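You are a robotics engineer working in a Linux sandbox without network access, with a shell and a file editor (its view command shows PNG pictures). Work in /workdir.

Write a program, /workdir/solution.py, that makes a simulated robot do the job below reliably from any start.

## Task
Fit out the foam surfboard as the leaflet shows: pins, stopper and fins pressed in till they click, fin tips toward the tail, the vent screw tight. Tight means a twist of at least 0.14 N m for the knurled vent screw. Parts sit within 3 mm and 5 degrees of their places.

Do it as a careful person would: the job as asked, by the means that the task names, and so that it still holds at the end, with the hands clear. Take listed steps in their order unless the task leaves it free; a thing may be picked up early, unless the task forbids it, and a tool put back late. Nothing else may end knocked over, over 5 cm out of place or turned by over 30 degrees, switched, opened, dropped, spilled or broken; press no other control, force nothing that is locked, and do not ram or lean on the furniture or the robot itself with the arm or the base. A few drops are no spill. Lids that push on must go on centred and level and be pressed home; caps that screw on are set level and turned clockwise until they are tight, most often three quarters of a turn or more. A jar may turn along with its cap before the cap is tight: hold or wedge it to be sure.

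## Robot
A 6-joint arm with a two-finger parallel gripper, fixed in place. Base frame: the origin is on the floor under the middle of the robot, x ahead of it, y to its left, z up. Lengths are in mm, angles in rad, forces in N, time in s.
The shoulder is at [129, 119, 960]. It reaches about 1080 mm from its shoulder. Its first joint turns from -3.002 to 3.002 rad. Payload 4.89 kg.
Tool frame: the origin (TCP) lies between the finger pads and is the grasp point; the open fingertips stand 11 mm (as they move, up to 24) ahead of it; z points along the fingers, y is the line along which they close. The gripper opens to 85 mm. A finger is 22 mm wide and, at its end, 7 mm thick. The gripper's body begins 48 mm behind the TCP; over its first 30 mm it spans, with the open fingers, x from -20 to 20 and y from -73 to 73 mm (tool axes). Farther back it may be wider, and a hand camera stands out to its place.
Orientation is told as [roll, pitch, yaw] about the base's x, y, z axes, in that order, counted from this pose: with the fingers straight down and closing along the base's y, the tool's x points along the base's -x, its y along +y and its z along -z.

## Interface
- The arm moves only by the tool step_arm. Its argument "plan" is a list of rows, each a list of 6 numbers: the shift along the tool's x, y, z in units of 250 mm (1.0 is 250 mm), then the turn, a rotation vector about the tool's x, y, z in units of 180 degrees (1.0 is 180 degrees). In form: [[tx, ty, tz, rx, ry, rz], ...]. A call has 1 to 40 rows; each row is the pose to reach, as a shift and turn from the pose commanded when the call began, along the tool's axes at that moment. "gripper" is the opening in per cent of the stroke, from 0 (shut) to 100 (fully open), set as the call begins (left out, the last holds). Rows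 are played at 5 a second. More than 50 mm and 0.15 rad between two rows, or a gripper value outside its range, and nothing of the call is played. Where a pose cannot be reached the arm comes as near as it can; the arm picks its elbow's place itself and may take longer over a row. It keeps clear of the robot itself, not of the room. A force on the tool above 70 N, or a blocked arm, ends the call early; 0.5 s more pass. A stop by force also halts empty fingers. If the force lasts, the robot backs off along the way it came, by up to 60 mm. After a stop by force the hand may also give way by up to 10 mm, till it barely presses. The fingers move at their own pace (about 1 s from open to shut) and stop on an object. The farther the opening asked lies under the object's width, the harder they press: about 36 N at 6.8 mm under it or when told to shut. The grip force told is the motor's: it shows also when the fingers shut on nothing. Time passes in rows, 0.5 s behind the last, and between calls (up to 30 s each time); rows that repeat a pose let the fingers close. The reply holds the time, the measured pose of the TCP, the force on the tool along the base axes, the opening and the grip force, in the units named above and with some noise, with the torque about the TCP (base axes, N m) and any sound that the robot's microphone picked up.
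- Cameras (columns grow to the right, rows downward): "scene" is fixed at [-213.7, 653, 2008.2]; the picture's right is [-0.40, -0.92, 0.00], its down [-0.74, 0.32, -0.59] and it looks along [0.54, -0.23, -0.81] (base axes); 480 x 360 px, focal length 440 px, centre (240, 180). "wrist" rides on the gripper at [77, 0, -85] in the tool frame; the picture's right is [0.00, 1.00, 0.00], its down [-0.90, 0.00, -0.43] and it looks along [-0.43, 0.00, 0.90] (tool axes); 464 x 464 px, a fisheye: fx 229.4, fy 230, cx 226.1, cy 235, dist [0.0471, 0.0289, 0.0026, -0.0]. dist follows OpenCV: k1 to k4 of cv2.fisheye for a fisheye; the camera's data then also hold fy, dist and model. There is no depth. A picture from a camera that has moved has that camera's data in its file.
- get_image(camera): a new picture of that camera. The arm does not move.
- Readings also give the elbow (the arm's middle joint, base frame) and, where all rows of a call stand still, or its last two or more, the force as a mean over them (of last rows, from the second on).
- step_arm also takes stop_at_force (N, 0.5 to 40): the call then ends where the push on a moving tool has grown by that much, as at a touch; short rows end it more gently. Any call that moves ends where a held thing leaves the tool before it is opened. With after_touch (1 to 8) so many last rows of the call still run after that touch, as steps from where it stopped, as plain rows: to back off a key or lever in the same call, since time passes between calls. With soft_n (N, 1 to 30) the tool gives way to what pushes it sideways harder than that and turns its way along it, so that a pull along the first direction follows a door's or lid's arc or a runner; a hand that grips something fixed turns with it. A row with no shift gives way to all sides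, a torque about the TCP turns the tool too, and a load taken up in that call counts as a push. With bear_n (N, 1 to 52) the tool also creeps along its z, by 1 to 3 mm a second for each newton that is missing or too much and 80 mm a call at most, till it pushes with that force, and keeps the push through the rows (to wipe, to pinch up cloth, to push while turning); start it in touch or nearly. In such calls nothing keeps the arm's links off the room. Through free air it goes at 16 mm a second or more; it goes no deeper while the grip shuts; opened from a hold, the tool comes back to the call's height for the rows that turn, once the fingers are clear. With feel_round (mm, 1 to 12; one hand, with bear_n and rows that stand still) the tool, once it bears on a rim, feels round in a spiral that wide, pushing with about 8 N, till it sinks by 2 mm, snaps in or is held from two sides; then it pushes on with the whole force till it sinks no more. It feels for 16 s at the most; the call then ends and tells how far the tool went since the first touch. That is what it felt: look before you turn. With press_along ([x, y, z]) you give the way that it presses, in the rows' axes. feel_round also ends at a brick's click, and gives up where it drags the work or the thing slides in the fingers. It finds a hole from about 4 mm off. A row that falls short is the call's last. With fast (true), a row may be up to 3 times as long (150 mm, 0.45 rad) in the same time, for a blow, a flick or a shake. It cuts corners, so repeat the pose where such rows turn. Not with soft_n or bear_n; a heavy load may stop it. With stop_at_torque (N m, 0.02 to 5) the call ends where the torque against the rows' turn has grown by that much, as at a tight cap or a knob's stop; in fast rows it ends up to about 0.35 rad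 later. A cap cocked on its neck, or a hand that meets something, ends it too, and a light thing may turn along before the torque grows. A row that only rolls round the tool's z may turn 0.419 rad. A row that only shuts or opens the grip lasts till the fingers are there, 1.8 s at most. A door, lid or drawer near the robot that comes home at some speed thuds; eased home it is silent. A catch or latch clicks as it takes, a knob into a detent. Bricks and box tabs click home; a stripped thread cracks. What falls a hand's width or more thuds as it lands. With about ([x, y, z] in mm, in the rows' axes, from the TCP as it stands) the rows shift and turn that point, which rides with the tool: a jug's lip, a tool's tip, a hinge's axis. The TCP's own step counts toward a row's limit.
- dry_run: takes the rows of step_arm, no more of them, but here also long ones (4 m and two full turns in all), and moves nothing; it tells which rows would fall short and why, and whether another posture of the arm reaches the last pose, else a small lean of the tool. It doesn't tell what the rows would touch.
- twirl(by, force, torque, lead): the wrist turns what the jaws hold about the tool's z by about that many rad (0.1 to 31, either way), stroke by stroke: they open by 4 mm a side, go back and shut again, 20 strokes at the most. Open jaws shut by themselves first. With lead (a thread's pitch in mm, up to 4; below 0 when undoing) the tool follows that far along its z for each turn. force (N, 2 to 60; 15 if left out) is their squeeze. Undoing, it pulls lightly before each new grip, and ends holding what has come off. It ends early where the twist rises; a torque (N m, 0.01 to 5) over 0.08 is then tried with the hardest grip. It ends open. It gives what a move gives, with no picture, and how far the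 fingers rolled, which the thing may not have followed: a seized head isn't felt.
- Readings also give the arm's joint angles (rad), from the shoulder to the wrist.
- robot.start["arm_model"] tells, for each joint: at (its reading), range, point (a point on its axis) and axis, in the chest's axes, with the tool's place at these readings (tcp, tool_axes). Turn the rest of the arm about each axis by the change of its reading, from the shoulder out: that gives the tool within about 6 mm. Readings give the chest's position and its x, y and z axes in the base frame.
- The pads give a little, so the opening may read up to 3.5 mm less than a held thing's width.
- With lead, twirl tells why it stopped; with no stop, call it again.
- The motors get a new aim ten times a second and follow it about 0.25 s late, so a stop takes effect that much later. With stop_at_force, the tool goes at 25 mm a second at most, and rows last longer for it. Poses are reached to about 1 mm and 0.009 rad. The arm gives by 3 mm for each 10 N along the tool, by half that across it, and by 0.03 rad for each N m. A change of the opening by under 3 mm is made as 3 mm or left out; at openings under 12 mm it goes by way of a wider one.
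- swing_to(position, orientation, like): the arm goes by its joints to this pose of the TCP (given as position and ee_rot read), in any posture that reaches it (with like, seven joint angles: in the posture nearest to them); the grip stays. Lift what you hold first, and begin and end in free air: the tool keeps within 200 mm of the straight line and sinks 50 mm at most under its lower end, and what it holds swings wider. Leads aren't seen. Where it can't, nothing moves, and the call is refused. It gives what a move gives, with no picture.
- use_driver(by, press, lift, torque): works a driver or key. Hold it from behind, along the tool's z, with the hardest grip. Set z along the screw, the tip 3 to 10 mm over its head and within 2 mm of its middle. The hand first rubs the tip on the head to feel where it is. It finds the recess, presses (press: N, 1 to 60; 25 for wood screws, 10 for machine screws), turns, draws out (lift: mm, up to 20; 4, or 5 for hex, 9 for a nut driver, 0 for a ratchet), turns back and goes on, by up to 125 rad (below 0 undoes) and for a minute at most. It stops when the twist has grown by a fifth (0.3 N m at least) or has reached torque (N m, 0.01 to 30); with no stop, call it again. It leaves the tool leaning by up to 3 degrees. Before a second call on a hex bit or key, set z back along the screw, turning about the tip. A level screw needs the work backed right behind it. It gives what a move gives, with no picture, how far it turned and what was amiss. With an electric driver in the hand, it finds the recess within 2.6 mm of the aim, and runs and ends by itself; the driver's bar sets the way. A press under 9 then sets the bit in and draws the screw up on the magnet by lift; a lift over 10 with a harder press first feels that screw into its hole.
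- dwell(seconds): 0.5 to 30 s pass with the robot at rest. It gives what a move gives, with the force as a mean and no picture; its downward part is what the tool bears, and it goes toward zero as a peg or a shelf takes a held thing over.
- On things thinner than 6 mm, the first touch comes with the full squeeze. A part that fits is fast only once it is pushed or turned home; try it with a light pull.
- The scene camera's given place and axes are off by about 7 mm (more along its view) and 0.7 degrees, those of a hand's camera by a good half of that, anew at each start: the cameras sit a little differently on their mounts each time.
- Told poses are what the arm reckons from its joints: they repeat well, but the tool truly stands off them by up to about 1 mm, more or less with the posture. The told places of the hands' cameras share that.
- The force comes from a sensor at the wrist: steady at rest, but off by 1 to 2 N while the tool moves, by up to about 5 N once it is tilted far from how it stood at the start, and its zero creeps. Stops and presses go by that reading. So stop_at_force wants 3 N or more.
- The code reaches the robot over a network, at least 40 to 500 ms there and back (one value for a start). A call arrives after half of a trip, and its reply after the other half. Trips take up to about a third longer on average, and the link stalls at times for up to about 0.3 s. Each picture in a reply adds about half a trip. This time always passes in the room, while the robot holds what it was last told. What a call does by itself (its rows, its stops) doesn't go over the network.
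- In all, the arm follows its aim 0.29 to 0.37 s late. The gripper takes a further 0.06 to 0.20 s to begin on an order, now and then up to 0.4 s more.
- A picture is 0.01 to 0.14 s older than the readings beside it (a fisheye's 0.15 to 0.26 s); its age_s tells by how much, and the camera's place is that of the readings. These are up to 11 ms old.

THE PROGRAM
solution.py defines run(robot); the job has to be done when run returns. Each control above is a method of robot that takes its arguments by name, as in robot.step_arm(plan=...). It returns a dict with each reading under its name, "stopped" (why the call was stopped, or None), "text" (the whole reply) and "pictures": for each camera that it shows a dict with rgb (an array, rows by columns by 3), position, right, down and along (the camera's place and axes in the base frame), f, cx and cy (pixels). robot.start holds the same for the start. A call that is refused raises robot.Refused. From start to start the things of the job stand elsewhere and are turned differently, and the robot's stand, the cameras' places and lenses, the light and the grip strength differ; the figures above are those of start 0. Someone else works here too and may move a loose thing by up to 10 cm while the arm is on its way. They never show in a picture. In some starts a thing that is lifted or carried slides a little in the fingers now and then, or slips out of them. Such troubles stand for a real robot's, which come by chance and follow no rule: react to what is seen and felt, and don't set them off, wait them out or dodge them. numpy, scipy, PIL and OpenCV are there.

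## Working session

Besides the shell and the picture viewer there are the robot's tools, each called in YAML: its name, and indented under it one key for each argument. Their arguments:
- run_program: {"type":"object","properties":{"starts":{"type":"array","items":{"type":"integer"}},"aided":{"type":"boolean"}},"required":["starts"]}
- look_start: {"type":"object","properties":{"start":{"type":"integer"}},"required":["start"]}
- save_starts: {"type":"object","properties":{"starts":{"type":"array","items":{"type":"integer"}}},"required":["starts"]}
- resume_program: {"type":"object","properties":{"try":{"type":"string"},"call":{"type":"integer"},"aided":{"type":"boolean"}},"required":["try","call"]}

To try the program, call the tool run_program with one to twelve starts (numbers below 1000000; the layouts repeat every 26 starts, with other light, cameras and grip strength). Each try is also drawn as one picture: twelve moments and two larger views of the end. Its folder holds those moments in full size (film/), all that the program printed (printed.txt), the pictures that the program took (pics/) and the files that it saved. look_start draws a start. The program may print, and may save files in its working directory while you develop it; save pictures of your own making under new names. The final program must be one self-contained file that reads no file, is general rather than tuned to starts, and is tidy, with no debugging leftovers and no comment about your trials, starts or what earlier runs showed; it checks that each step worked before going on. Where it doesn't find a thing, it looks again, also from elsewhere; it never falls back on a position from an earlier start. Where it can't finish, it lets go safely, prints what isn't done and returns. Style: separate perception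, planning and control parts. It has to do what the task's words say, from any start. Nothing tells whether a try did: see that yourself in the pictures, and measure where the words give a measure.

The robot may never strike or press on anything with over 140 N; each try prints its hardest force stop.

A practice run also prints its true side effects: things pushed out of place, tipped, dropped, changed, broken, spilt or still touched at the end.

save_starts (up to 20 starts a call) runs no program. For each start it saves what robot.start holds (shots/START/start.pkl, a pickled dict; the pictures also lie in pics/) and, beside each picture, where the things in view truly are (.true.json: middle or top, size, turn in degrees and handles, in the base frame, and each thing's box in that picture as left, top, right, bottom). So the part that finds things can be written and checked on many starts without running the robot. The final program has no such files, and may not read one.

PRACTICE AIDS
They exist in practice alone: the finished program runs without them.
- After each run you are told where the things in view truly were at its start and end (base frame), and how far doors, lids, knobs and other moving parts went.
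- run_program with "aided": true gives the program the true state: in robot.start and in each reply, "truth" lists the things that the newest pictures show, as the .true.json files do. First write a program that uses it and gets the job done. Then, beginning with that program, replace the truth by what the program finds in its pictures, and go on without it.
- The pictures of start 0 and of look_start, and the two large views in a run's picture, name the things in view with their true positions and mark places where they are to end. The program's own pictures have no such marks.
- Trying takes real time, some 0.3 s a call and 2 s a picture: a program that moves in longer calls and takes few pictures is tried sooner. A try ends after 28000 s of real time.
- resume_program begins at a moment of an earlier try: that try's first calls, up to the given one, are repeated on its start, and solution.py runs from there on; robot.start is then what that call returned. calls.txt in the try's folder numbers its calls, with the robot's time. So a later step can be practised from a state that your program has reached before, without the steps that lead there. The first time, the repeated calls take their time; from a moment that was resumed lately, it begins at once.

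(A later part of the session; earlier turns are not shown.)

```bash
cd /workdir; cat src/4_board.py src/5_parts.py
```

```text
# =============================================================================
# Perception: the board, and the camera's mount
# =============================================================================

def deck_pattern():
    """Points of the deck in and around its openings, and whether each is bare white."""
    around = [(math.cos(a), math.sin(a)) for a in np.arange(8) * math.pi / 4]
    dark = [np.add(ring, np.multiply(way, 9)) for ring in (VENT_RING, LEASH_RING) for way in around]
    bare = [np.add(ring, np.multiply(way, 27)) for ring in (VENT_RING, LEASH_RING) for way in around]
    for spot, x in itertools.product(POCKETS.values(), (-42, -14, 14, 42)):
        dark += [np.add(spot, (x, y)) for y in (-7, 7)]
        bare += [np.add(spot, (x, y)) for y in (-20, 20)]
    bare += [(x, y) for x in (20, 80, 200) for y in (-60, 60)]
    points = np.column_stack([dark + bare, np.zeros(len(dark) + len(bare))])
    return points, np.arange(len(points)) >= len(dark)


def board_pose(numbers):
    return pose(numbers[:3], turn(Z * numbers[3]))


def spot_board(view, heights):
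    """The board's pose from one picture, or None: its pattern is tried round each green spot."""
    points, bare = deck_pattern()
    blue = cv2.GaussianBlur(view.rgb[..., 2], (0, 0), 1.0)
    shade = np.minimum(blue / (cv2.dilate(blue, np.ones((31, 31))) + 1), 0.9)

    def match(spots):
        pixels = view.project(spots)
        weight = view.sees(pixels) + 1e-6
        weight /= weight.sum(axis=-1, keepdims=True)
        seen, meant = (v - (v * weight).sum(axis=-1, keepdims=True) for v in (sample(shade, pixels), bare))
        spread = np.sqrt((weight * seen ** 2).sum(axis=-1) * (weight * meant ** 2).sum(axis=-1))
        share = (weight > 1e-4).mean(axis=-1)
        return (weight * seen * meant).sum(axis=-1) / (spread + 1e-3) * np.minimum(1, share / 0.8)

    count, _, stats, centres = cv2.connectedComponentsWithStats(
        (view.likeness("green") * view.clear > 0.5).astype(np.uint8))
    yaws = np.arange(240) * math.pi / 120
    turned = np.array([(points - (*LEASH_RING, 0)) @ turn(Z * yaw).T for yaw in yaws])
    best, found = 0.68, None
    for index in sorted(range(1, count), key=lambda i: -stats[i, cv2.CC_STAT_AREA])[:10]:
        ray = view.rays(centres[index])
        if stats[index, cv2.CC_STAT_AREA] < 15 or ray[2] > -0.4:
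            continue
        rings = view.eye + np.outer((heights - view.eye[2]) / ray[2], ray)
        scores = match(rings[:, None, None] + turned)
        level, yaw = np.unravel_index(scores.argmax(), scores.shape)
        guess = np.r_[rings[level] - turn(Z * yaws[yaw]) @ (*LEASH_RING, 0), yaws[yaw]]
        fit = minimize(lambda numbers: -match(place(board_pose(numbers), points)), guess,
                       method="Nelder-Mead",
                       options={"initial_simplex": guess + np.eye(5, 4) * (4, 4, 8, 0.02), "maxfev": 150})
        if -fit.fun > best:
            best, found = -fit.fun, board_pose(fit.x)
    return found


def find_circle(view, centre, radius, reach):
    """The pixel at the middle of a dark disc of the deck that lies near `centre`, or None."""
    blue, step = np.ascontiguousarray(view.rgb[..., 2]), 0.5
    half = round(1.5 * radius + 1)
    disc = np.linalg.norm(lattice((-half, -half), (half, half), step), axis=-1) > radius
    span = np.array([half + reach, half + reach, 0])
    patch = sample(blue, view.project(centre + lattice(-span, span, step)[:, :, 0]))
    scores = cv2.matchTemplate(patch, disc.astype(np.float32), cv2.TM_CCOEFF_NORMED)
    if scores.max() < 0.7:
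        return None
    centre = centre + np.r_[np.array(np.unravel_index(scores.argmax(), scores.shape)) * step - reach, 0]
    angles = np.arange(32) * math.pi / 16
    spokes = np.column_stack([np.cos(angles), np.sin(angles), np.zeros(32)])
    radii = radius + np.arange(-25, 26) / 10
    terms = spokes + Z
    for _ in range(2):
        pixels = view.project(centre + spokes[:, None] * radii[:, None])
        if not view.sees(pixels).all():
            return None
        rise = ndimage.gaussian_filter1d(sample(blue, pixels), 5, axis=1, order=1, mode="nearest")
        edges = radii[rise.argmax(axis=1)]
        fit = least_squares(lambda x: terms @ x - edges, (0, 0, radius), loss="soft_l1", f_scale=0.2)
        centre = centre + (*fit.x[:2], 0)
    return view.project(centre) if fit.fun.std() < 0.5 else None


def calibrate(views):
    """Fit the board's pose and the camera's mount to the deck's holes and rings.

    The views are in the frame of a rough guess at the board. Gives both poses,
    or None if too few circles agree.
    """
    circles = np.array(CIRCLES, float)
    centres = circles * (1, 1, 0)
    camera = views[0].camera
    looseness = np.array([50, 50, 50, 0.5, 8, 8, 8, 0.02, 0.02, 0.02])
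    numbers = np.zeros(10)

    def mounted(numbers):
        for view in views:
            view.pose = nudged(view.told @ camera.mount, numbers[4:])
        return place(board_pose(numbers), centres)

    def misses(numbers):
        spots = mounted(numbers)
        shown = {view: view.project(spots) for view in views}
        errors = [shown[view][index] - pixel for view, index, pixel in sightings]
        return np.r_[np.ravel(errors), 0.3 * numbers / looseness]

    for reach in (18, 6, 3):
        spots = mounted(numbers)
        sightings = [(view, index, find_circle(view, spots[index], circles[index, 2], reach))
                     for view in views for index in range(len(circles))]
        sightings = [sighting for sighting in sightings if sighting[2] is not None]
        if len(sightings) < 2.5 * len(views):
            return None
        for scale in (3.0, 0.4):
            fit = least_squares(misses, numbers, loss="cauchy", f_scale=scale, x_scale=looseness)
            numbers = fit.x
    if len(sightings) < 4 * len(views) or np.median(np.abs(fit.fun)) > 0.4:
        return None
    return board_pose(numbers), nudged(camera.mount, numbers[4:])


def deck_white(views):
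    """The colour of the bare deck.

    Its hue is taken where the picture is not burnt out, and it is no darker than the leash ring implies.
    """
    def colours_at(points):
        shown = [(view, view.project(points)) for view in views]
        return np.vstack([sample(view.rgb, pixels)[view.sees(pixels)] for view, pixels in shown])

    points, bare = deck_pattern()
    deck = colours_at(points[bare])
    ring = colours_at(np.array([(*LEASH_RING, 0) + turn(Z * k * math.pi / 6) @ X * 12 for k in range(12)]))
    peaks = deck.max(axis=1)
    sound = deck[peaks <= max(245, np.percentile(peaks, 10))]
    white = np.median(sound / sound[:, 2:], axis=0) * np.median(deck[:, 2])
    return (white * max(1, np.median(ring[:, 1]) / LEASH_RING_SHADE / white[1])).astype(np.float32)


# =============================================================================
# Perception: the parts
# =============================================================================

GOOD_FIT = 0.6


@dataclass
class Fit:
    pose: np.ndarray
    quality: float  # the share of the visible outline that lies on edges of the right colour
    doubt: float    # how far it could still be shifted along its x or y

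    @property
    def good(self):
        return self.quality > GOOD_FIT and self.doubt < 1.5


def visible_outline(part, view, others):
    """The points of a part's silhouette that nothing hides, and the way out at each in the picture."""
    solids = part.solids
    points, ways = [], []
    for solid in solids:
        rim, way = solid.outline(view.eye, 2.0 / view.camera.focal[0])
        free = np.ones(len(rim), bool)
        for other in solids:
            if other is not solid:
                free &= np.isinf(other.entry(view.eye, rim + 0.5 * way - view.eye, 0.3))
        points.append(rim[free])
        ways.append(way[free])
    points, ways = np.vstack(points), np.vstack(ways)
    pixels = view.project(points)
    free = view.camera.covers(pixels)
    if part.may_be_sunk:
        free &= place(inverse(part.pose), points)[:, 2] > -0.5
    for other in view.hand + list(others):
        free &= other.entry(view.eye, points - view.eye, 1.0) > 0.995
    return points[free], unit(view.project(points + 0.2 * ways) - pixels)[free]


def find_edges(view, colour, pixels, ways, reach):
    """Along each way: how many pixels off the part's colour ends, and how clearly it does."""
    offsets = np.arange(-reach - 3, reach + 3.1, 0.5)
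    lines = pixels[:, None] + ways[:, None] * offsets[:, None]
    across = (ways @ [[0, 1], [-1, 0]])[:, None]
    colours = sum(sample(view.rgb, lines + k * across) for k in (-1, 0, 1)) / 3
    slope = ndimage.gaussian_filter1d(colours, 1.4, axis=1, order=1)
    contrast = np.linalg.norm(slope / (colours.mean(axis=1, keepdims=True) + 15), axis=-1)[:, 6:-6]
    like = ndimage.uniform_filter1d(sample(view.likeness(colour), lines), 3, axis=1)
    ending = np.clip(like[:, 2:-10] - like[:, 10:-2], 0, 1)
    offsets = offsets[6:-6]
    best = (contrast * (ending + 0.05) * (1 - 0.4 * (offsets / reach) ** 2))[:, 1:-1].argmax(axis=1) + 1
    rows = np.arange(len(best))
    before, peak, after = (contrast[rows, best + k] for k in (-1, 0, 1))
    refined = np.clip(0.5 * (after - before) / np.maximum(2 * peak - before - after, 1e-6), -1, 1)
    return offsets[best] + 0.5 * refined, ramp(ending[rows, best], 0.05, 0.5) * ramp(peak, 0.005, 0.03)


def fit_part(part, views, slack, others=(), reaches=(7, 5, 3, 2, 2), axes=None):
    """Move a part's model onto its outline in the views.

    `slack` says how far it may be from where it is thought to be: three shifts
    and three turns, along its own axes or those given.
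    """
    axes = part.pose if axes is None else axes
    slack, change = np.asarray(slack, float), np.zeros(6)

    def moved(change):
        return nudged(axes, change) @ inverse(axes) @ part.pose

    for reach in reaches:
        current = replace(part, pose=moved(change))
        probes = [moved(change + step) @ inverse(current.pose) for step in np.eye(6) * 1e-3]
        rows = []
        for view in views:
            points, ways = visible_outline(current, view, others)
            if len(points):
                pixels = view.project(points)
                slopes = [((view.project(place(probe, points)) - pixels) * ways).sum(axis=1) * 1e3
                          for probe in probes]
                rows.append(np.column_stack([*slopes, *find_edges(view, part.kind.colour, pixels, ways, reach)]))
        if not rows:
            return Fit(part.pose, 0.0, FAR)
        rows = np.vstack(rows)
        slopes, offsets, clarity = rows[:, :6], rows[:, 6], rows[:, 7]
        step = np.zeros(6)
        for scale in (reach, reach / 2, reach / 3, reach / 3):
            weights = clarity / (1 + ((offsets - slopes @ step) / scale) ** 2)
            step = np.linalg.solve(slopes.T * weights @ slopes + np.diag(slack ** -2.0),
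                                   slopes.T @ (weights * offsets) - change / slack ** 2)
        change += step
    support = clarity * ramp(np.abs(offsets - slopes @ step), 1.6, 0.8)
    firmness = support @ np.minimum(slopes[:, :2] ** 2, 4) + slack[:2] ** -2.0
    return Fit(moved(change), float(support.sum() / max(len(support), 16)), float(firmness.min() ** -0.5))


def slack_of(kind, shift, tilt, spin):
    return np.array([shift, shift, shift, tilt, tilt, 1e-4 if kind.form == "plug" else spin])


def levelled(kind, frame):
    """The pose at the nearest tilt that the part can rest at."""
    up = frame[2, :3]
    ups = np.array([turn(rest)[2] for rest in kind.rests])
    if kind.form == "plug":
        ups = ups[:, 2:] * Z + np.abs(ups[:, :1]) * unit(up * (1, 1, 0))
    return frame @ pose(rotation=swing(ups[(ups @ up).argmax()], up))


def settled(kind, frame, height):
    """The pose in which a part comes to rest on a level surface."""
    level = levelled(kind, frame)
    return shifted(level, Z * (height - place(level, kind.corners)[:, 2].min()))


def fit_resting(part, views, others):
    """Fit a part whose tilt is unknown.

    A tilt that it can rest at is preferred, most of all where shadows blur the outline: down on the bench,
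    and round a black box.
    """
    kind = part.kind
    free = fit_part(part, views, slack_of(kind, 8, 0.1, 0.2), others)
    if free.quality < 0.4 * GOOD_FIT:
        return free
    if free.quality < 0.85:
        free = fit_part(Part(kind, free.pose), views, slack_of(kind, 8, 0.15, 0.2), others)
    resting = Part(kind, levelled(kind, free.pose))
    level = fit_part(resting, views, slack_of(kind, 6, 1e-3, 0.1), others, (4, 3, 2, 2))
    allowance = 0.25 if level.good and (kind is BOX or free.pose[2, 3] < -20) else 0.07
    return level if level.quality > free.quality - allowance else free


def plausible(part, solids, floors):
    """Whether a part rests on something, and is sunk into nothing but a holder or an opening of the deck.

    The floors are the bench and then the holders; none are known before the first survey.
    """
    points = place(part.pose, part.kind.skin)
    if part.position[2] < -20:
        sunk = part.kind is not BOX and (not floors or gap_to(floors[1:], part.position) < 22)
    else:
        sunk = any(math.dist(part.position[:2], spot) < 25 for spot in OPENINGS)
    balanced = part.kind.form == "plug" and lean(part.pose) < 0.1 and not sunk
    if balanced or gap_to(solids + floors, part.exposed if sunk else points).min() < -5:
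        return False
    gaps, lowered = (gap_to(solids + floors, points - Z * fall) for fall in (0, 9))
    return not floors or bool((lowered < np.minimum(gaps, 0) - 1).any())


class ColourVolume:
    """A stretch of space with what several views show of each of its cells."""

    def __init__(self, views, low, high, step, solids, floors):
        self.views, self.solids, self.floors, self.step = views, solids, floors, step
        counts = np.ceil(np.subtract(high, low) / step)
        self.cells = lattice(low, low + counts * step, step).astype(np.float32)
        self.pixels = [view.project(self.cells).astype(np.float32) for view in views]
        self.visible = [np.linalg.norm(self.cells - view.eye, axis=-1) < sample(view.depths(solids), pixels) + 4
                        for view, pixels in zip(views, self.pixels)]

    def likeness(self, colour):
        total = sum(sample(view.likeness(colour), pixels) * visible
                    for view, pixels, visible in zip(self.views, self.pixels, self.visible))
        return (total / np.maximum(sum(self.visible), 2)) ** 2

    def guesses(self, kind, rests):
        """Poses at which the part's shape stands out in its colour, the likeliest first."""
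        likeness = self.likeness(kind.colour)
        seeds = np.argwhere(likeness > 0.3)
        seeds = seeds[::len(seeds) // 40000 + 1]
        if not len(seeds):
            return []
        border = math.ceil(np.linalg.norm(np.ptp(kind.corners, axis=0) + 24) / self.step)
        likeness = np.pad(likeness, border, mode="edge")
        strides = np.array(likeness.strides) // likeness.itemsize
        starts = (seeds + border) @ strides

        def mean_at(points):
            return likeness.ravel()[starts[:, None] + np.rint(points / self.step).astype(int) @ strides].mean(axis=1)

        found = []
        for rest in map(turn, rests):
            inside, outside = probes(kind, rest[2, 2] > 0.9)
            middle = inside.mean(axis=0)
            span, step = {"plug": (360, 20), "box": (180, 7.5), "fin": (360, 7.5)}[kind.form]
            round_about_z = kind.form == "plug" and abs(rest[2, 2]) > 0.99
            rotations = [turn(Z * math.radians(yaw)) @ rest for yaw in np.arange(0, 1 if round_about_z else span, step)]
            scores = np.array([mean_at((inside - middle) @ r.T) - 0.7 * mean_at((outside - middle) @ r.T)
                               for r in rotations])
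            best, which = scores.max(axis=0), scores.argmax(axis=0)
            while best.max() > 0.12:
                index = best.argmax()
                rotation, centre = rotations[which[index]], self.cells[tuple(seeds[index])]
                found.append((best[index], pose(centre - rotation @ middle, rotation)))
                best[np.linalg.norm(seeds - seeds[index], axis=1) * self.step < 18] = 0
        return [frame for _, frame in sorted(found, key=lambda item: -item[0])]

    def fits(self, kind, rests, known, wanted):
        """Good fits of parts of a kind that are not among the known ones."""
        fits, certain = [], []

        def is_new(frame):
            return not any(overlap(Part(kind, frame), other) for other in known + certain)

        for guess in filter(is_new, self.guesses(kind, rests)[:6 * wanted + 5 * len(rests) ** 2]):
            fit = fit_resting(Part(kind, guess), self.views, self.solids)
            if fit.good and is_new(fit.pose) and plausible(Part(kind, fit.pose), self.solids, self.floors):
                fits.append(fit)
                if fit.quality > 0.9:
                    certain.append(Part(kind, fit.pose))
            if len(certain) == wanted:
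                break
        return fits


def probes(kind, sunk):
    """Points inside a part, and points close round it; if it may be sunk, only those above its origin."""
    points = lattice(kind.corners.min(axis=0) - 12, kind.corners.max(axis=0) + 12, 2).reshape(-1, 3)
    points = np.random.default_rng(0).permutation(points[points[:, 2] > 0] if sunk else points)
    gaps = gap_to(kind.solids, points)
    return points[gaps < -1][:70], points[(gaps > 4) & (gaps < 9)][:70]


def find_parts(volumes, kind, rests, known, wanted):
    """New parts of a kind, the best fits first; the search ends when `wanted` of them are certain."""
    fits = [fit for volume in volumes for fit in volume.fits(kind, rests, known, wanted)]
    parts = []
    for fit in sorted(fits, key=lambda fit: -fit.quality):
        part = Part(kind, fit.pose)
        if not any(overlap(part, other) for other in known + parts):
            parts.append(part)
    return parts


def overlap(part, other):
    """Whether two parts of one kind are so close that they must be the same."""
    return part.kind is other.kind and (
        min(gap_to(other.solids, part.middle), gap_to(part.solids, other.middle)) < 6)
```

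```bash
cd /workdir; cat src/6_planning.py
```

```text
# =============================================================================
# Planning
# =============================================================================

# Where on the pads a part may be held: how far to the side, and how far from their tips.
PAD_SPOTS = [(0, 8), (0, 5), (-6, 8), (6, 8), (-6, 4), (6, 4), (-9, 9), (9, 9), (0, 3),
             (-9, 3), (9, 3), (0, 1), (-6, 1), (6, 1)]


def upright(position, yaw=0.0):
    """A tool pose with the fingers straight down."""
    return pose(position, turn(Z * yaw) @ DOWN)


def tool_yaw(tool):
    """The turn about the vertical that, with the smallest tilt after it, gives a tool's pose."""
    x, y = tool[:3, 0], tool[:3, 1]
    return math.atan2(-x[1] - y[0], y[1] - x[0])


def aimed(target, away, yaw, tilt):
    """A tool pose `away` mm from a target that it points at, tilted by a rotation vector."""
    rotation = turn(tilt) @ turn(Z * yaw) @ DOWN
    return pose(np.asarray(target) - away * rotation[:, 2], rotation)


class Linkage:
    """Where the arm's wrist stands for a pose of the tool, and whether it gets there."""

    def __init__(self, model, chest):
        points, axes = np.array(model["point"]) + chest, np.array(model["axis"])
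        tcp, side = np.array(model["tcp"]) + chest, axes[1]
        self.hub = points[0]
        self.offset = (tcp - points[0]) @ side
        self.length = (tcp - points[5]) @ axes[6]
        self.stub = (points[5] - tcp) @ axes[5]
        self.span = np.linalg.norm(np.cross(np.diff(points[[1, 3, 4]], axis=0), side), axis=1).sum()
        self.roll_limit = model["range"][-1][1]

    def wrist(self, tools):
        """The three wrist joints' centres and the last joint's angle, for an array of poses."""
        along = tools[..., :3, 2]
        last = tools[..., :3, 3] - self.length * along
        out = last - self.hub
        radius = np.maximum(np.hypot(out[..., 0], out[..., 1]), abs(self.offset) + 1)
        azimuth = np.arctan2(out[..., 1], out[..., 0]) - np.arcsin(self.offset / radius)
        side = np.stack([-np.sin(azimuth), np.cos(azimuth), np.zeros_like(azimuth)], axis=-1)
        back = unit(np.cross(side, along))
        middle = last + self.stub * back
        across = tools[..., :3, 0]
        roll = np.arctan2((np.cross(back, across) * along).sum(axis=-1), (back * across).sum(axis=-1))
        return np.stack([last, middle, middle - self.offset * side], axis=-2), roll

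    def stretch(self, tools):
        """How far the two long links must reach."""
        return np.linalg.norm(self.wrist(tools)[0][..., 2, :] - self.hub, axis=-1)

    def reaches(self, tools):
        stretch, (joints, roll) = self.stretch(tools), self.wrist(tools)
        side = unit(joints[..., 1, :] - joints[..., 2, :])
        locked = np.abs((side * tools[..., :3, 2]).sum(axis=-1)) > 0.96     # two wrist axes in line
        return (stretch < self.span - 3) & (stretch > 200) & (np.abs(roll) < self.roll_limit - 0.08) & ~locked

    def azimuth(self, tool):
        x, y, _ = tool[:3, 3] - self.hub
        return math.atan2(y, x)

    def swung(self, tool, angle):
        """The pose after a turn of the first joint alone."""
        return pose(self.hub, turn(Z * angle)) @ shifted(tool, -self.hub)

    def drawn_in(self, tool):
        """The pose, moved toward the robot as far as is needed to reach it."""
        inward = unit((self.hub - tool[:3, 3]) * (1, 1, 0))
        while self.stretch(tool) > self.span - 6 and np.hypot(*(self.hub - tool[:3, 3])[:2]) > 300:
            tool = shifted(tool, 3 * inward)
        return tool

    def line(self, start, end, step, turn_step=0.13):
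        """Poses on a straight way, turning the way round that the last joint allows."""
        tilts = [turn_vector(swing(-Z, tool[:3, 2])) for tool in (start, end)]
        yaws = [tool_yaw(start), tool_yaw(end)]
        rolls = self.wrist(np.array([start, end]))[1]
        spin = wrap(yaws[1] - yaws[0] + rolls[1] - rolls[0]) - (rolls[1] - rolls[0])
        angle = abs(spin) + np.linalg.norm(tilts[1] - tilts[0])
        count = max(1, math.ceil(distance(start, end) / step), math.ceil(angle / turn_step))
        return [pose((1 - share) * start[:3, 3] + share * end[:3, 3],
                     turn((1 - share) * tilts[0] + share * tilts[1]) @ turn(Z * (yaws[0] + share * spin)) @ DOWN)
                for share in np.arange(1, count + 1) / count]


@dataclass
class Grasp:
    """A way to take hold of a part."""
    start: np.ndarray   # the part's pose
    hold: np.ndarray    # the tool's pose in the part's frame
    width: float
    cost: float = 0.0
    loose: bool = False
    scrapes: bool = False   # the fingertips must close along the surface that the part lies on
    run_in: float = 0.0     # over this length the hand comes in along its fingers, not from above

    @property
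    def tool(self):
        return self.start @ self.hold

    @property
    def opening(self):
        return opening_for(self.width) if self.width else 0.0


@dataclass
class Move:
    """A grasp, and the pose to leave the part in."""
    manner: str         # "fit", "stick" (loosely into a hole), "lay" (on the deck), "drag" or "slide"
    grasp: Grasp
    goal: np.ndarray


def opening_for(width):
    return float(np.clip(width + 13, 32, FULL_OPENING))


def grasps_of(part):
    """Every grasp with the jaws closing about level, the plainest first."""
    kind, frame = part.kind, part.pose
    if kind.form == "plug" and abs(frame[2, 2]) < 0.999:
        level = unit(np.cross(Z, frame[:3, 2]))
        frame = pose(frame[:3, 3], np.column_stack([np.cross(level, frame[:3, 2]), level, frame[:3, 2]]))
    rolls = (0, -0.1, 0.1, -0.2, 0.2) if kind.form == "box" and part.stands else (0,)
    angles = list(itertools.product(np.arange(-7, 8) * 0.17, rolls))
    tilts = Rotation.from_euler("YX", angles).as_matrix()
    grasps = []
    for start, grip, sign in itertools.product(kind.alike(frame), kind.grips, (1, -1)):
        axis, up = sign * unit(np.array(grip.axis, float)), start[2, :3]
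        mirrored = sign < 0 and kind.symmetry > 1 and not axis[2]
        steep = abs(axis @ up) > {"plug": 0.05, "box": 0.5, "fin": 0.8}[kind.form]
        if mirrored or steep or np.dot(grip.point, up) < -7.5:
            continue
        down = -Y * math.copysign(1, up[1]) if grip.thin else unit(axis * (axis @ up) - up)
        for (pitch, roll), rotation in zip(angles, np.column_stack([np.cross(axis, down), axis, down]) @ tilts):
            for rank, (side, depth) in enumerate(PAD_SPOTS):
                if grip.thin and (pitch or side):
                    continue
                hold = pose(grip.point + rotation @ (side, 0, depth - fingertip(grip.width)), rotation)
                cost = grip.cost + pitch ** 2 + 3 * abs(roll) + rank / 20 + abs(tool_yaw(start @ hold)) / 8
                grasps.append(Grasp(start, hold, grip.width, cost, grip.loose, scrapes=grip.thin and depth < 5))
    return sorted(grasps, key=lambda grasp: grasp.cost)


def touches_of(part):
    """Ways to set the tips of the shut fingers on top of a flat part, the plainest first."""
    spots = {"plug": [], "fin": [(-9, 0, 33), (-22, 0, 55), (0, 0, 10)],
             "box": [(x, y, 4) for x in (0, -50, 50) for y in (0, -9, 9)]}[part.kind.form]
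    tilts = [0 * X] + [turn(Z * k * math.pi / 4) @ X * angle for angle in (0.3, 0.6) for k in range(8)]
    touches = []
    for rank, spot in enumerate(spots):
        above = place(part.pose, np.array(spot)) + Z * 100
        top = above - Z * min(solid.entry(above, -Z) for solid in part.solids)
        for tilt, yaw in itertools.product(tilts, np.arange(-4, 5) * math.pi / 6):
            slant = np.linalg.norm(tilt)
            tool = aimed(top + Z * (5 + 13 * slant), fingertip(0), yaw, tilt)
            touches.append(Grasp(part.pose, inverse(part.pose) @ tool, 0, rank / 5 + slant + abs(yaw) / 8))
    return sorted(touches, key=lambda touch: touch.cost)


class Planner:
    """Knows what stands where, and finds grasps and routes that keep clear of it."""

    ROOMY = 20.0
    RISES = (0, 10, 22, 36, 52, 70, 95, 125)

    def __init__(self, linkage):
        self.linkage, self.parts = linkage, []
        self.bench, self.floors, self.unseen = None, [], []
        self.misses = []    # tool poses at which a grasp came to nothing

    def learn_bench(self):
        """Infer the bench, the tray and the rack from the parts that stand on them."""
        self.bench = min(part.bottom for part in self.parts)
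        self.floors = [block((-900, -900, self.bench - 99), (900, 900, self.bench))]
        for form, rim in (("plug", (20, 20, 0)), ("fin", (8, 18, 0))):
            group = [part for part in self.parts if part.kind.form == form]
            feet = np.vstack([place(part.pose, part.kind.corners[np.abs(part.kind.corners[:, 2]) < 1])
                              for part in group])
            top = np.median([part.position[2] for part in group]) - 0.5
            self.floors.append(block((*(feet.min(axis=0) - rim)[:2], self.bench - 9),
                                     (*(feet.max(axis=0) + rim)[:2], top)))
            for part in group:
                part.home = part.pose
        for side in (-1, 1):
            # The bench beyond the parts has not been looked at; behind the tray the leaflet leans back.
            tray = [part.position[0] for part in self.parts if part.kind.form == "plug" and part.position[1] * side > 0]
            front = max(tray) + 72 if tray else 350
            self.unseen.append(Solid([(x, side * y, self.bench + z) for y in (215, 900)
                                      for z in (0, 280) for x in (front + 0.35 * z, 900)]))

    def solids(self, skip=None):
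        """Everything that can hide a part."""
        return [BOARD] + [solid for part in self.parts if part is not skip and not part.held for solid in part.solids]

    def obstacles(self, skip=None, wary=0.0):
        """Solids, each with the room that is to be left round it; `wary` is that round the unseen."""
        loose = [(solid, 0.0 if lean(part.pose) < 0.05 and abs(part.position[2]) < 2 else 1.5)
                 for part in self.parts if part is not skip and not part.held for solid in part.solids]
        return loose + [(solid, 0.0) for solid in [BOARD] + self.floors] + [(solid, wary) for solid in self.unseen]

    def room(self, balls, radii, obstacles):
        """The smallest gap between each set of balls and the obstacles, up to ROOMY."""
        gaps = np.full(len(balls), self.ROOMY)
        reach = radii[:, None] + self.ROOMY
        lows, highs = balls - reach, balls + reach
        lowest, highest = lows.min(axis=1), highs.max(axis=1)
        for solid, margin in obstacles:
            low, high = solid.bounds
            sets = np.flatnonzero(((highest > low) & (lowest < high)).all(axis=1))
            which, ball = np.nonzero(((highs[sets] > low) & (lows[sets] < high)).all(axis=2))
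            np.minimum.at(gaps, sets[which], solid.gap(balls[sets[which], ball]) - radii[ball] - margin)
        return gaps

    def hand_room(self, tools, opening, obstacles, load=None):
        """The room round the hand, the wrist and a load (given in the tool's frame)."""
        tools = np.array(tools)
        points, radii = hand_balls(round(opening))
        if load is not None:
            points = np.vstack([points, place(load.pose, load.kind.skin)])
        balls = points @ tools[:, :3, :3].transpose(0, 2, 1) + tools[:, None, :3, 3]
        radii = np.r_[radii, np.zeros(len(points) - len(radii)), 62, 62, 62]
        return self.room(np.hstack([balls, self.linkage.wrist(tools)[0]]), radii, obstacles)

    def part_room(self, kind, poses, obstacles):
        return self.room(np.array([place(frame, kind.skin) for frame in poses]), np.zeros(len(kind.skin)), obstacles)

    def accessible(self, tools, opening, obstacles, margin=0.8, run_in=0):
        """The indices of those tool poses that can be come down to from above.

        The last `run_in` mm of the way are along the fingers.
        """
        tools = np.array(tools)
        for first in range(0, len(tools), 48):
            batch = np.arange(first, min(first + 48, len(tools)))
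            batch = batch[self.linkage.reaches(tools[batch])]
            for rise in self.RISES:
                if len(batch):
                    back = min(rise, run_in)
                    raised = [shifted(tool, Z * (rise - back) - tool[:3, 2] * back) for tool in tools[batch]]
                    batch = batch[self.hand_room(raised, opening, obstacles) > margin + min(rise / 5, 2)]
            yield from batch

    def route(self, start, goal, opening, load=None):
        """Waypoints up, across and down again; None if there is no way.

        The way is no higher than it must be, and a load goes round what it would have to be lifted far over.
        """
        obstacles = self.obstacles(wary=-12)

        def room(first, second):
            return self.hand_room([first] + self.linkage.line(first, second, 10), opening, obstacles, load).min()

        snug = min(3, *self.hand_room([start, goal], opening, obstacles, load)) - 1.5
        lowest = max(start[2, 3], goal[2, 3])
        options = [(rise, None) for rise in np.arange(0, 340 - min(lowest, 250), 8)]
        if load is not None:
            options += [(rise, turn(Z * k * math.pi / 4) @ X * 250) for rise in range(0, 40, 8) for k in range(8)]
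        for rise, detour in sorted(options, key=lambda option: option[0] + 40 * (option[1] is not None)):
            way = [self.linkage.drawn_in(shifted(tool, Z * (lowest + rise - tool[2, 3]))) for tool in (start, goal)]
            if detour is not None:
                way.insert(1, shifted(way[1], detour))
                if not self.linkage.reaches(way[1]):
                    continue
            if (all(room(*leg) > 10 for leg in zip(way, way[1:]))
                    and min(room(start, way[0]), room(way[-1], goal)) > snug):
                return way + [goal]
        return None

    def way_out(self, tool, opening, obstacles):
        """Two poses by which to draw the open hand away from a part, and the room along them."""
        back = -tool[:3, 2]
        level = unit(back * (1, 1, 0.2))
        obstacles = [(solid, 0.0) for solid, _ in obstacles]
        ways = []
        for first, second in ((12 * Z, Z), (12 * back, back), (12 * back, Z), (8 * back, Z), (4 * back, Z),
                              (12 * level, level)):
            bend = self.linkage.drawn_in(shifted(tool, first))
            end = self.linkage.drawn_in(shifted(bend, second * 45))
            tools = self.linkage.line(tool, bend, 4) + self.linkage.line(bend, end, 5)
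            ways.append(([bend, end], self.hand_room(tools, opening, obstacles).min()))
        return max(ways, key=lambda way: min(way[1], 1.5))

    def vantage(self, eye, opening):
        """An upright pose of the tool with the camera at `eye`, or as near to it as there is room for."""
        shifts = sorted(lattice((-60, 0, 0), (0, 0, 285), 15).reshape(-1, 3), key=np.linalg.norm)
        tools = np.array([self.linkage.drawn_in(upright(eye + shift - DOWN @ CAMERA)) for shift in shifts])
        usable = self.linkage.reaches(tools) & (self.hand_room(tools, opening, self.obstacles()) > 12)
        return tools[usable.argmax() if usable.any() else -1]

    # ---- choosing what to do with a part ------------------------------------

    def liftable(self, part, obstacles, margin=2):
        lifted = [shifted(part.pose, Z * rise) for rise in np.arange(part.draught + 4, 110, 10)]
        return self.part_room(part.kind, lifted, obstacles).min() > margin

    def keeps_missing(self, tool):
        """Whether grasps at about this pose have failed more than once."""
        return sum(distance(tool, miss) < 12 and np.abs(tool - miss)[:3, :3].max() < 0.25 for miss in self.misses) > 1

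    def open_grasps(self, part, grasps, run_in=0):
        """Those of the grasps that the hand has room for, width by width."""
        obstacles = self.obstacles(skip=part) + [(solid, 0.0) for solid in part.solids]
        others = [(solid, 0.0) for solid in self.solids(skip=part)[1:]]
        grasps = [grasp for grasp in grasps if not self.keeps_missing(grasp.tool) and (
            not grasp.scrapes or self.hand_room([shifted(grasp.tool, -Z * 6)], grasp.width, others) > 1)]
        for width in dict.fromkeys(grasp.width for grasp in grasps):
            same = [grasp for grasp in grasps if grasp.width == width]
            tools = [grasp.tool for grasp in same]
            for index in self.accessible(tools, same[0].opening, obstacles, run_in=run_in):
                yield replace(same[index], run_in=run_in)

    def fitting_move(self, part, seat):
        """Take an upright part from straight above, if it can be lifted and put in like that."""
        kind, obstacles = part.kind, self.obstacles(skip=part)
        if not part.stands or not self.liftable(part, obstacles):
            return None
        holds = [pose((grip.point[0], 0, kind.tips + fingertip(kind.width)), DOWN)
                 for grip in kind.grips if grip.cost < 0.3 and not grip.loose]
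        grasps = [Grasp(start, hold, kind.width) for start in kind.alike(part.pose) for hold in holds
                  if kind.form == "fin" or abs(tool_yaw(start @ hold)) < 2.2]
        grasps.sort(key=lambda grasp: abs(tool_yaw(grasp.tool)) + abs(grasp.hold[0, 3]) / 100)
        for grasp in self.open_grasps(part, grasps):
            goals = sorted(kind.alike(seat.pose), key=lambda goal: abs(tool_yaw(goal @ grasp.hold)))
            tools = [shifted(goal @ grasp.hold, Z * 6) for goal in goals]
            for index in self.accessible(tools, grasp.opening, obstacles):
                return Move("fit", grasp, goals[index])
        return None

    def roomy_shifts(self, part, support, beside):
        """Shifts, shortest first, after which a part is still well on its support and can be lifted.

        It should then be open to a plain grasp too, but a part that lies under something need only come out.
        """
        kind, top = part.kind, support.bounds[1][2]
        flat = Part(kind, settled(kind, part.pose, top))
        bare = [(solid, 0.0) for solid in [support] + flat.solids]
        plain = next((grasp for grasp in grasps_of(flat)
                      if self.hand_room([grasp.tool], grasp.opening, bare) > 0.8), None)
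        core = place(flat.pose, 0.7 * kind.corners) * (1, 1, 0) + Z * (top - 2)
        rearmost = min(DECK[0][0] + 5, core[:, 0].min() - 1)
        shifts = sorted(lattice((-140, -140, 0), (140, 140, 0), 10).reshape(-1, 3), key=np.linalg.norm)[1:]
        shifts = [shift for shift in shifts
                  if support.gap(core + shift).max() < 0 and min(core[:, 0] + shift[0]) > rearmost]

        def freeing(shifts, count):
            free = (shift for shift in shifts if self.liftable(Part(kind, shifted(part.pose, shift)), beside, 6))
            return list(itertools.islice(free, count))

        roomy = []
        if plain is not None:
            tools = [shifted(plain.tool, shift) for shift in shifts]
            roomy = freeing((shifts[index] for index in self.accessible(tools, plain.opening, beside, 5)), 100)
        return roomy if self.liftable(part, beside) else roomy + freeing(shifts, 30)

    def shifting_move(self, part):
        """Move a part that is hemmed in to where the hand has room: in the fingers, or else under their tips."""
        kind, obstacles = part.kind, self.obstacles(skip=part)
        support = BOARD if part.middle[2] > -20 else self.floors[0]
        if (part.stands and kind is not BOX) or part.bottom < support.bounds[1][2] - 6:
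            return None     # it stands in an opening, and would be a lever there
        beside = [(solid, margin) for solid, margin in obstacles if solid is not support]
        snug = min(3, self.part_room(kind, [part.pose], beside)[0] - 1)
        ways = [[shift * share + 2 * Z for share in np.linspace(0, 1, 14)]
                for shift in self.roomy_shifts(part, support, beside)]
        rooms = np.array([self.part_room(kind, [shifted(part.pose, step) for step in way], beside).min()
                          for way in ways])
        order = np.argsort(-np.minimum(rooms, snug), kind="stable")
        # Under the fingertips a part can give way to what it brushes against.
        for manner, grasps, run_ins, least in (("drag", grasps_of(part), (0, 52), snug),
                                               ("slide", touches_of(part), (0,), -9)):
            grasps = [grasp for run_in in run_ins
                      for grasp in itertools.islice(self.open_grasps(part, grasps, run_in), 16)]
            for way, grasp in itertools.product([ways[index] for index in order if rooms[index] > least], grasps):
                tools = np.array([shifted(grasp.tool, step) for step in way])
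                if (self.linkage.reaches(tools).all() and self.hand_room(tools, grasp.width, obstacles).min() > 1
                        and list(self.accessible(tools[-1:], grasp.opening, obstacles))):
                    return Move(manner, grasp, shifted(grasp.start, way[-1] - way[0]))
        return None

    def turning_move(self, part, manner, goals, height=0.0):
        """Take a part with the hand leaning one way, and let it go at a goal leaning the other."""
        obstacles, grasps = self.obstacles(skip=part), grasps_of(part)
        if not goals or not grasps or not self.liftable(part, obstacles):
            return None
        ends = np.array([shifted(goal, Z * height) for goal in goals])
        steepest = 1.6 if part.kind.form == "fin" else 1.27     # how far the tool may lean from the vertical

        def slants(grasp):
            return np.arccos(np.clip(-ends[:, 2, :3] @ grasp.hold[:3, 2], -1, 1))

        grasps = [grasp for grasp in grasps
                  if slants(grasp).min() < steepest and not (grasp.loose and manner == "stick")]
        grasps.sort(key=lambda grasp: grasp.cost + slants(grasp).min() ** 2)
        for grasp in self.open_grasps(part, grasps):
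            tools, slant = ends @ grasp.hold, slants(grasp)
            order = np.argsort(slant ** 2 + np.abs(self.linkage.wrist(tools)[1]) / 8)
            order = order[slant[order] < steepest]
            for index in order[list(itertools.islice(self.accessible(tools[order], grasp.opening, obstacles), 3))]:
                left = [(solid, 0.0) for solid in Part(part.kind, ends[index]).solids]
                if self.way_out(tools[index], grasp.opening, obstacles + left)[1] > 0.5:
                    return Move(manner, grasp, goals[index])
        return None

    def sticking_move(self, part, seat):
        """Stand a fallen plug or fin loosely in a hole that takes it: best in its own seat."""
        kind = part.kind
        if kind is BOX:
            return None
        holes = [seat.pose, part.home]
        if kind is VENT:
            holes = [part.home, pose((*LEASH_RING, 0))]     # the thread bars its own hole
        elif kind.form == "fin":
            holes[1:1] = [pose((*spot, FLANGE), turn(Z * yaw)) for yaw in (0, math.pi) for spot in POCKETS.values()]
        others = [other.pose for other in self.parts if other is not part and other.kind is not BOX]
        holes = [hole for hole in holes if hole is not None and all(distance(hole, other) > 12 for other in others)]
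        moves = (self.turning_move(part, "stick", kind.alike(hole), kind.depth - 7) for hole in holes)
        return next(filter(None, moves), None)

    def lay_goals(self, part, tilt, fall):
        """Poses at a given tilt over clear spots of the deck, other than the one that the part is in."""
        kind, goals = part.kind, []
        for spot, sign, step in itertools.product(FLAT_SPOTS, (1, -1), range(12)):
            rotation = turn(Z * step * math.pi / 6) @ turn(sign * tilt)
            middle = rotation @ Z * kind.height / 2
            goals.append(pose((*(spot - middle[:2]), fall - (kind.corners @ rotation[2]).min()), rotation))
        others = [(solid, 0.0) for solid in self.solids(skip=part)[1:]]
        rooms = self.part_room(kind, [shifted(goal, -Z * fall) for goal in goals], others)
        return [goal for goal, room in zip(goals, rooms)
                if room > 15 and (distance(goal, part.pose) > 25 or goal[:3, 2] @ part.pose[:3, 2] < 0.95)]

    def could_stick(self, part, frame, seat):
        """Whether a part could be stood in a hole if it lay at the given pose."""
        laid, ahead = replace(part, pose=frame), copy(self)
        ahead.parts = [laid if other is part else other for other in self.parts]
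        return ahead.sticking_move(laid, seat) is not None

    def laying_move(self, part, seat):
        """Put a part down on the deck, as near to upright as it can be turned."""
        for rank, (tilt, fall) in enumerate(part.kind.lays):
            goals = self.lay_goals(part, tilt, fall)
            for _ in range(12):
                move = self.turning_move(part, "lay", goals)
                if move is None:
                    break
                if part.kind is BOX or rank > 0 or self.could_stick(part, move.goal, seat):
                    return move
                goals = [goal for goal in goals if goal is not move.goal]
        return None

    def next_move(self, part, seat):
        """What to do with a part to bring it nearer to its seat; None if nothing can be done."""
        if part.stands:
            return (self.fitting_move(part, seat) or self.shifting_move(part)
                    or self.sticking_move(part, seat) or self.laying_move(part, seat))
        return self.sticking_move(part, seat) or self.laying_move(part, seat) or self.shifting_move(part)
```

```bash
cd /workdir; cat src/7_control.py
```

```text
# =============================================================================
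# Control
# =============================================================================

GIVE = 0.3      # how far the arm yields to a push along the tool, in mm per N
TIGHT = 0.3     # the twist for the vent screw in N m: twice the least that counts as tight


class Mishap(Exception):
    """A step went wrong in a way that another attempt may mend."""


class Lost(Mishap):
    """A part is not where it was thought to be."""


class Arm:
    """The robot's calls, with poses given in a frame of the caller's choice."""

    def __init__(self, robot):
        self.robot = robot
        self.frame = np.eye(4)
        self.camera = Camera(robot.start["pictures"]["wrist"])
        self.linkage = Linkage(robot.start["arm_model"], np.array(robot.start["chest position"]))
        self.reply = robot.start
        self.sounds = ""

    def change_frame(self, frame):
        """Work from now on in a frame that is given in the present one."""
        self.frame = self.frame @ frame
        self.linkage.hub = place(inverse(frame), self.linkage.hub)

    @property
    def tool(self):
        rotation = Rotation.from_euler("xyz", self.reply["ee_rot"]).as_matrix() @ DOWN
        return inverse(self.frame) @ pose(self.reply["position"], rotation)

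    @property
    def opening(self):
        return float(np.clip(self.reply["gripper_width"], 0, FULL_OPENING))

    @property
    def force(self):
        return np.array(self.reply["wrist_force"]) @ self.frame[:3, :3]

    def note(self, reply):
        """Take in a call's reply. Gives why the call stopped, or None."""
        self.reply = reply
        self.sounds += " ".join(line for line in reply["text"].splitlines() if "heard" in line)
        stopped = reply["stopped"]
        if stopped and "left the tool" in stopped:
            raise Lost("the part slipped out of the fingers")
        return stopped

    def play(self, steps, opening=None, **options):
        """One call through poses that are given in the tool's frame."""
        plan = [[*(step[:3, 3] / 250).tolist(), *(turn_vector(step[:3, :3]) / math.pi).tolist()]
                for step in steps]
        if opening is not None:
            options["gripper"] = float(np.clip(100 * opening / FULL_OPENING, 0, 100))
        return self.note(self.robot.step_arm(plan=plan, **options))

    def follow(self, tools, opening=None, **options):
        for first in range(0, len(tools), 24):
            stopped = self.play([inverse(self.tool) @ tool for tool in tools[first:first + 24]], opening, **options)
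            if stopped:
                return stopped
        return None

    def go(self, tool, step=40.0, opening=None):
        """Move through free air."""
        stopped = self.follow(self.linkage.line(self.tool, tool, step), opening)
        if stopped or distance(self.tool, tool) > 15:
            raise Mishap(f"the arm was stopped on its way ({stopped})")

    def creep(self, tool, limit):
        """Move slowly till the push grows by `limit`. Gives whether it did."""
        return self.follow(self.linkage.line(self.tool, tool, 4, 0.04), stop_at_force=limit) is not None

    def bear(self, force, rows, **options):
        """Push straight down with a given force."""
        self.play([np.eye(4)] * rows, bear_n=force, press_along=(-self.tool[2, :3]).tolist(), **options)

    def ease(self, force):
        """Take back the give of the arm after a push, so that it bears no more."""
        self.play([pose(self.tool[2, :3] * GIVE * force)])

    def grip(self, opening):
        self.play([np.eye(4)], opening)

    def twirl(self, **options):
        return self.note(self.robot.twirl(**options))

    def look(self):
        """A picture, taken once the arm has come to rest."""
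        self.note(self.robot.dwell(seconds=0.5))
        picture = self.robot.get_image(camera="wrist")["pictures"]["wrist"]
        return View(self.camera, picture, self.frame, self.tool, self.opening)


class Hand:
    """Moves about the work, and takes, carries and fits one part at a time."""

    OFFSETS = sorted(lattice((-3, -3, 0), (3, 3, 0), 1.5).reshape(-1, 3), key=np.linalg.norm)

    def __init__(self, arm, planner):
        self.arm, self.planner = arm, planner
        self.part = None    # the part in the fingers
        self.load = None    # the same, with its pose in the tool's frame
        self.skews = []     # how far to the side the camera has seen held parts that were centred

    def travel(self, goal, opening=None):
        """Go to a pose by a route that keeps clear."""
        arm = self.arm
        route = self.planner.route(arm.tool, goal, max(opening or 0, arm.opening), self.load)
        if route is None:
            raise Mishap("there is no clear route")
        for leg, waypoint in enumerate(route):
            wanted = opening if leg == 1 else None
            there = distance(arm.tool, waypoint) < 1.5 and np.abs(arm.tool - waypoint)[:3, :3].max() < 0.02
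            if wanted is not None or not there:
                arm.go(waypoint, 40 if self.load is None else 25, wanted)

    def peek(self, eye):
        """A view from about the given place."""
        self.travel(self.planner.vantage(eye, self.arm.opening))
        return self.arm.look()

    # ---- taking and leaving ---------------------------------------------------

    def take(self, part, grasp, views):
        """Close the fingers on a part, after a last look at it."""
        arm, kind, others = self.arm, part.kind, self.planner.solids(skip=part)
        part.pose, tool = grasp.start, grasp.tool
        back = -tool[:3, 2] if grasp.run_in else Z
        tips = place(tool, Z * fingertip(grasp.opening))[2] - 11 * math.hypot(*tool[:2, 2])
        away = grasp.run_in or 14 + np.clip(part.exposed[:, 2].max() - tips, 0, 70)
        self.travel(arm.linkage.drawn_in(shifted(tool, back * away)), grasp.opening)
        last = arm.look()
        if fit_part(part, [last], slack_of(kind, 1, 1e-3, 0.01), others, (3, 2)).quality < 0.4:
            raise Lost(f"the {kind.name} was moved")
        part.pose = fit_part(part, views + [last], slack_of(kind, 2, 1e-3, 0.02), others, (3, 2, 2)).pose
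        tool = part.pose @ grasp.hold
        if not arm.creep(shifted(tool, back * 8), 6):
            arm.creep(tool, 6)
        if distance(arm.tool, tool) > 3.5:
            self.planner.misses.append(tool)
            raise Lost(f"the hand met something on its way to the {kind.name}")
        if grasp.scrapes:
            arm.creep(shifted(arm.tool, -Z * 8), 3)
            arm.go(shifted(arm.tool, Z * 2))
        offset = inverse(arm.tool) @ tool
        arm.grip(0)
        if not (10 if grasp.loose else grasp.width - 5) < arm.opening < grasp.width + 8:
            self.planner.misses.append(tool)
            raise Lost(f"the fingers did not close on the {kind.name}")
        in_pads = pose(offset[:3, 3] * (1, 0, 1), turn(turn_vector(offset[:3, :3]) * Y))
        in_pads[1, 3] = np.median(self.skews or [0])
        self.part, self.load = part, Part(kind, in_pads @ inverse(grasp.hold), held=True)
        part.held = True

    @property
    def held_pose(self):
        return self.arm.tool @ self.load.pose

    def tool_for(self, frame):
        """The tool's pose that puts the held part at a given pose."""
        return frame @ inverse(self.load.pose)

    def pads(self):
        """A frame between the pads, with y along their closing and z as near to up as can be."""
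        tool = self.arm.tool
        side = tool[:3, 1]
        ahead = unit(np.cross(side, Z))
        middle = place(tool, Z * (fingertip(self.arm.opening) - 8))
        return pose(middle, np.column_stack([ahead, side, np.cross(ahead, side)]))

    def check_hold(self):
        """Look at the held part, and take account of any slide in the fingers."""
        view, kind = self.arm.look(), self.load.kind
        held = Part(kind, self.held_pose, held=True)
        firm = fit_part(held, [view], (0.3, 0.5, 0.5, 0.005, 0.005, 0.005), axes=self.pads())
        loose = fit_part(held, [view], (0.5, 0.5, 4.0, 0.02, 0.05, 0.01), axes=self.pads())
        slid = np.abs(place(loose.pose, kind.corners) - place(firm.pose, kind.corners)).max() > 1.5
        fit = loose if slid and loose.quality > firm.quality - 0.03 else firm
        if fit.quality > 0.45:
            self.load.pose = inverse(view.tool) @ fit.pose
            if kind.form != "fin":
                self.skews.append(place(self.load.pose, Z * kind.height / 2)[1])
        return fit.quality

    def leave_at(self, frame):
        """From now on the held part counts as standing at a pose."""
        if self.load is not None:
            self.part.pose, self.part.held = frame, False
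        self.part = self.load = None

    def let_go(self):
        """Open the fingers and draw them clear."""
        arm = self.arm
        if self.load is not None:
            self.leave_at(self.held_pose)
        arm.grip(opening_for(arm.opening))
        for tool in self.planner.way_out(arm.tool, arm.opening, self.planner.obstacles())[0]:
            if arm.creep(tool, 12):
                raise Mishap("the fingers are caught")

    def make_safe(self):
        """Set down whatever is still held, and draw back."""
        arm = self.arm
        with suppress(Lost):
            if self.load is not None and arm.opening > 3:
                arm.creep(shifted(arm.tool, -Z * (self.held_pose[2, 3] - self.planner.bench)), 4)
        with suppress(Mishap):
            self.let_go()

    def slide(self, part, touch, goal):
        """Press on a flat part with the tips of the shut fingers, and draw it along."""
        arm, shift = self.arm, goal[:3, 3] - part.position
        self.travel(arm.linkage.drawn_in(shifted(touch.tool, Z * 40)), opening=0)
        arm.go(shifted(touch.tool, Z * 8))
        if not arm.creep(shifted(touch.tool, -Z * 14), 4):
            raise Lost(f"the fingers did not meet the {part.kind.name}")
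        down = (-arm.tool[2, :3]).tolist()
        arm.follow(arm.linkage.line(arm.tool, shifted(arm.tool, shift), 6), bear_n=6, press_along=down)
        part.pose = goal
        arm.go(shifted(arm.tool, Z * 30))

    # ---- moving a held part -------------------------------------------------

    def drag(self, goal):
        self.arm.go(shifted(self.arm.tool, Z * 2))
        if self.arm.creep(self.tool_for(shifted(goal, Z * 2)), 8):
            raise Mishap(f"the {self.load.kind.name} is caught")
        self.arm.creep(self.tool_for(shifted(goal, -Z)), 4)

    def carry(self, goal):
        """Lift the held part out of its place and bring it to a pose."""
        if self.arm.creep(shifted(self.arm.tool, Z * (self.part.draught + 6)), 15):
            raise Mishap(f"the {self.load.kind.name} is caught")
        self.travel(self.tool_for(goal))

    def lay(self, goal):
        self.carry(shifted(goal, Z * 12))
        self.arm.creep(self.tool_for(goal), 4)

    def stick(self, hole):
        self.carry(shifted(hole, Z * (self.load.kind.depth + 14)))
        if self.check_hold() < 0.25:
            raise Lost(f"the {self.load.kind.name} has turned in the fingers")
        self.enter(hole)

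    def bring(self, seat):
        """Carry the held part to its seat and start it into the opening."""
        kind = self.load.kind
        if kind.form == "fin":
            self.carry(shifted(seat, Z * (kind.depth + 36)))
            self.stand_fin(seat)
            return
        self.carry(shifted(seat, (12, 0, kind.depth + 16)))
        self.check_hold()
        if kind is VENT:
            self.touch_down(seat)
            self.arm.bear(4, 5)
        else:
            self.enter(seat)

    def depth_in(self, hole):
        """How deep the held part's lower end is in an opening; `hole` is its pose when fully in."""
        return hole[2, 3] + self.load.kind.depth - self.held_pose[2, 3]

    def touch_down(self, hole, offset=0 * Y):
        """Lower the held part toward an opening till it is well in or meets something."""
        arm = self.arm
        mouth = self.tool_for(shifted(hole, offset + Z * self.load.kind.depth))
        arm.go(shifted(mouth, Z * 12), 10)
        if not arm.creep(shifted(mouth, Z * 4), 4):
            arm.creep(shifted(mouth, -Z * 9), 4)
        return self.depth_in(hole)

    def enter(self, hole):
        """Get the held part into an opening, feeling for it if need be."""
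        arm, kind = self.arm, self.load.kind
        for offset in self.OFFSETS[:5 if kind.form == "plug" else 21]:
            if self.touch_down(hole, offset) > 5:
                return
            arm.bear(8, 6, **({"feel_round": 5} if kind.form == "plug" else {}))
            arm.ease(8)
            if self.depth_in(hole) > 4:
                return
            arm.go(shifted(arm.tool, Z * 8))
            self.check_hold()
        raise Mishap(f"the {kind.name} does not go in")

    def stand_fin(self, seat):
        """Set a fin's tab on its slot. The camera sees it only edge on, so a slide is told by touch."""
        early = self.arm.creep(self.tool_for(shifted(seat, Z * (self.load.kind.depth + 12))), 4)
        depth = self.depth_in(seat) if early else self.touch_down(seat)
        if depth < -2:
            # It hangs lower than it was taken, and then it also droops toward its heavy tail.
            pads = pose(self.pads()[:3, 3])
            slide = pose(Z * (depth + 1.3), turn(self.held_pose[:3, 1] * -0.035))
            self.load.pose = inverse(self.arm.tool) @ pads @ slide @ inverse(pads) @ self.held_pose
            self.touch_down(seat)

    # ---- making a held part fast --------------------------------------------

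    def fasten(self, seat):
        """Take a part that has been started into its seat the rest of the way."""
        kind = self.load.kind
        if kind is BOX:
            self.lower()
        elif kind is VENT:
            self.screw(seat)
        elif kind.form == "fin" and self.depth_in(seat) < 4:
            self.work_in(seat)
        else:
            self.press(seat)
        self.leave_at(seat)

    def lower(self):
        """Let a box down into its pocket till the fingertips nearly meet the deck."""
        arm = self.arm
        arm.creep(shifted(arm.tool, Z * (1 + fingertip(arm.opening) - arm.tool[2, 3])), 6)

    def clicks(self, force):
        self.arm.sounds = ""
        self.arm.bear(force, 13)
        self.arm.ease(force)
        return "snap" in self.arm.sounds or "click" in self.arm.sounds

    def withstands_pull(self):
        self.arm.ease(16)
        pull = -self.arm.force[2]
        self.arm.ease(-8)
        return pull > 5

    def press(self, seat):
        """Push a part that stands in its seat down till it clicks."""
        if self.clicks(24) or self.clicks(32):
            return
        if self.depth_in(seat) < self.load.kind.depth - 3 or not self.withstands_pull():
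            raise Mishap(f"the {self.load.kind.name} did not click")

    def work_in(self, seat):
        """Press a fin whose tab rests on the mouth of its slot, trying to either side if it will not sink."""
        mouth = self.depth_in(seat)
        for aside in (1.3, -1.3, 2.6, -2.6, 0, None):
            if self.clicks(24):
                return
            if self.depth_in(seat) - mouth > 3 or aside is None:
                raise Mishap(f"the {self.load.kind.name} went in aslant")
            self.arm.go(shifted(self.arm.tool, Z * 8))
            self.touch_down(seat, aside * Y)

    def screw(self, seat):
        """Turn the vent screw in till it is tight."""
        self.leave_at(seat)
        for _ in range(5):
            stopped = self.arm.twirl(by=12, force=15, torque=TIGHT, lead=1.75)
            if "torque asked" in self.arm.reply["text"]:
                return
            if stopped:
                break
        raise Mishap("the vent screw does not come tight")
```

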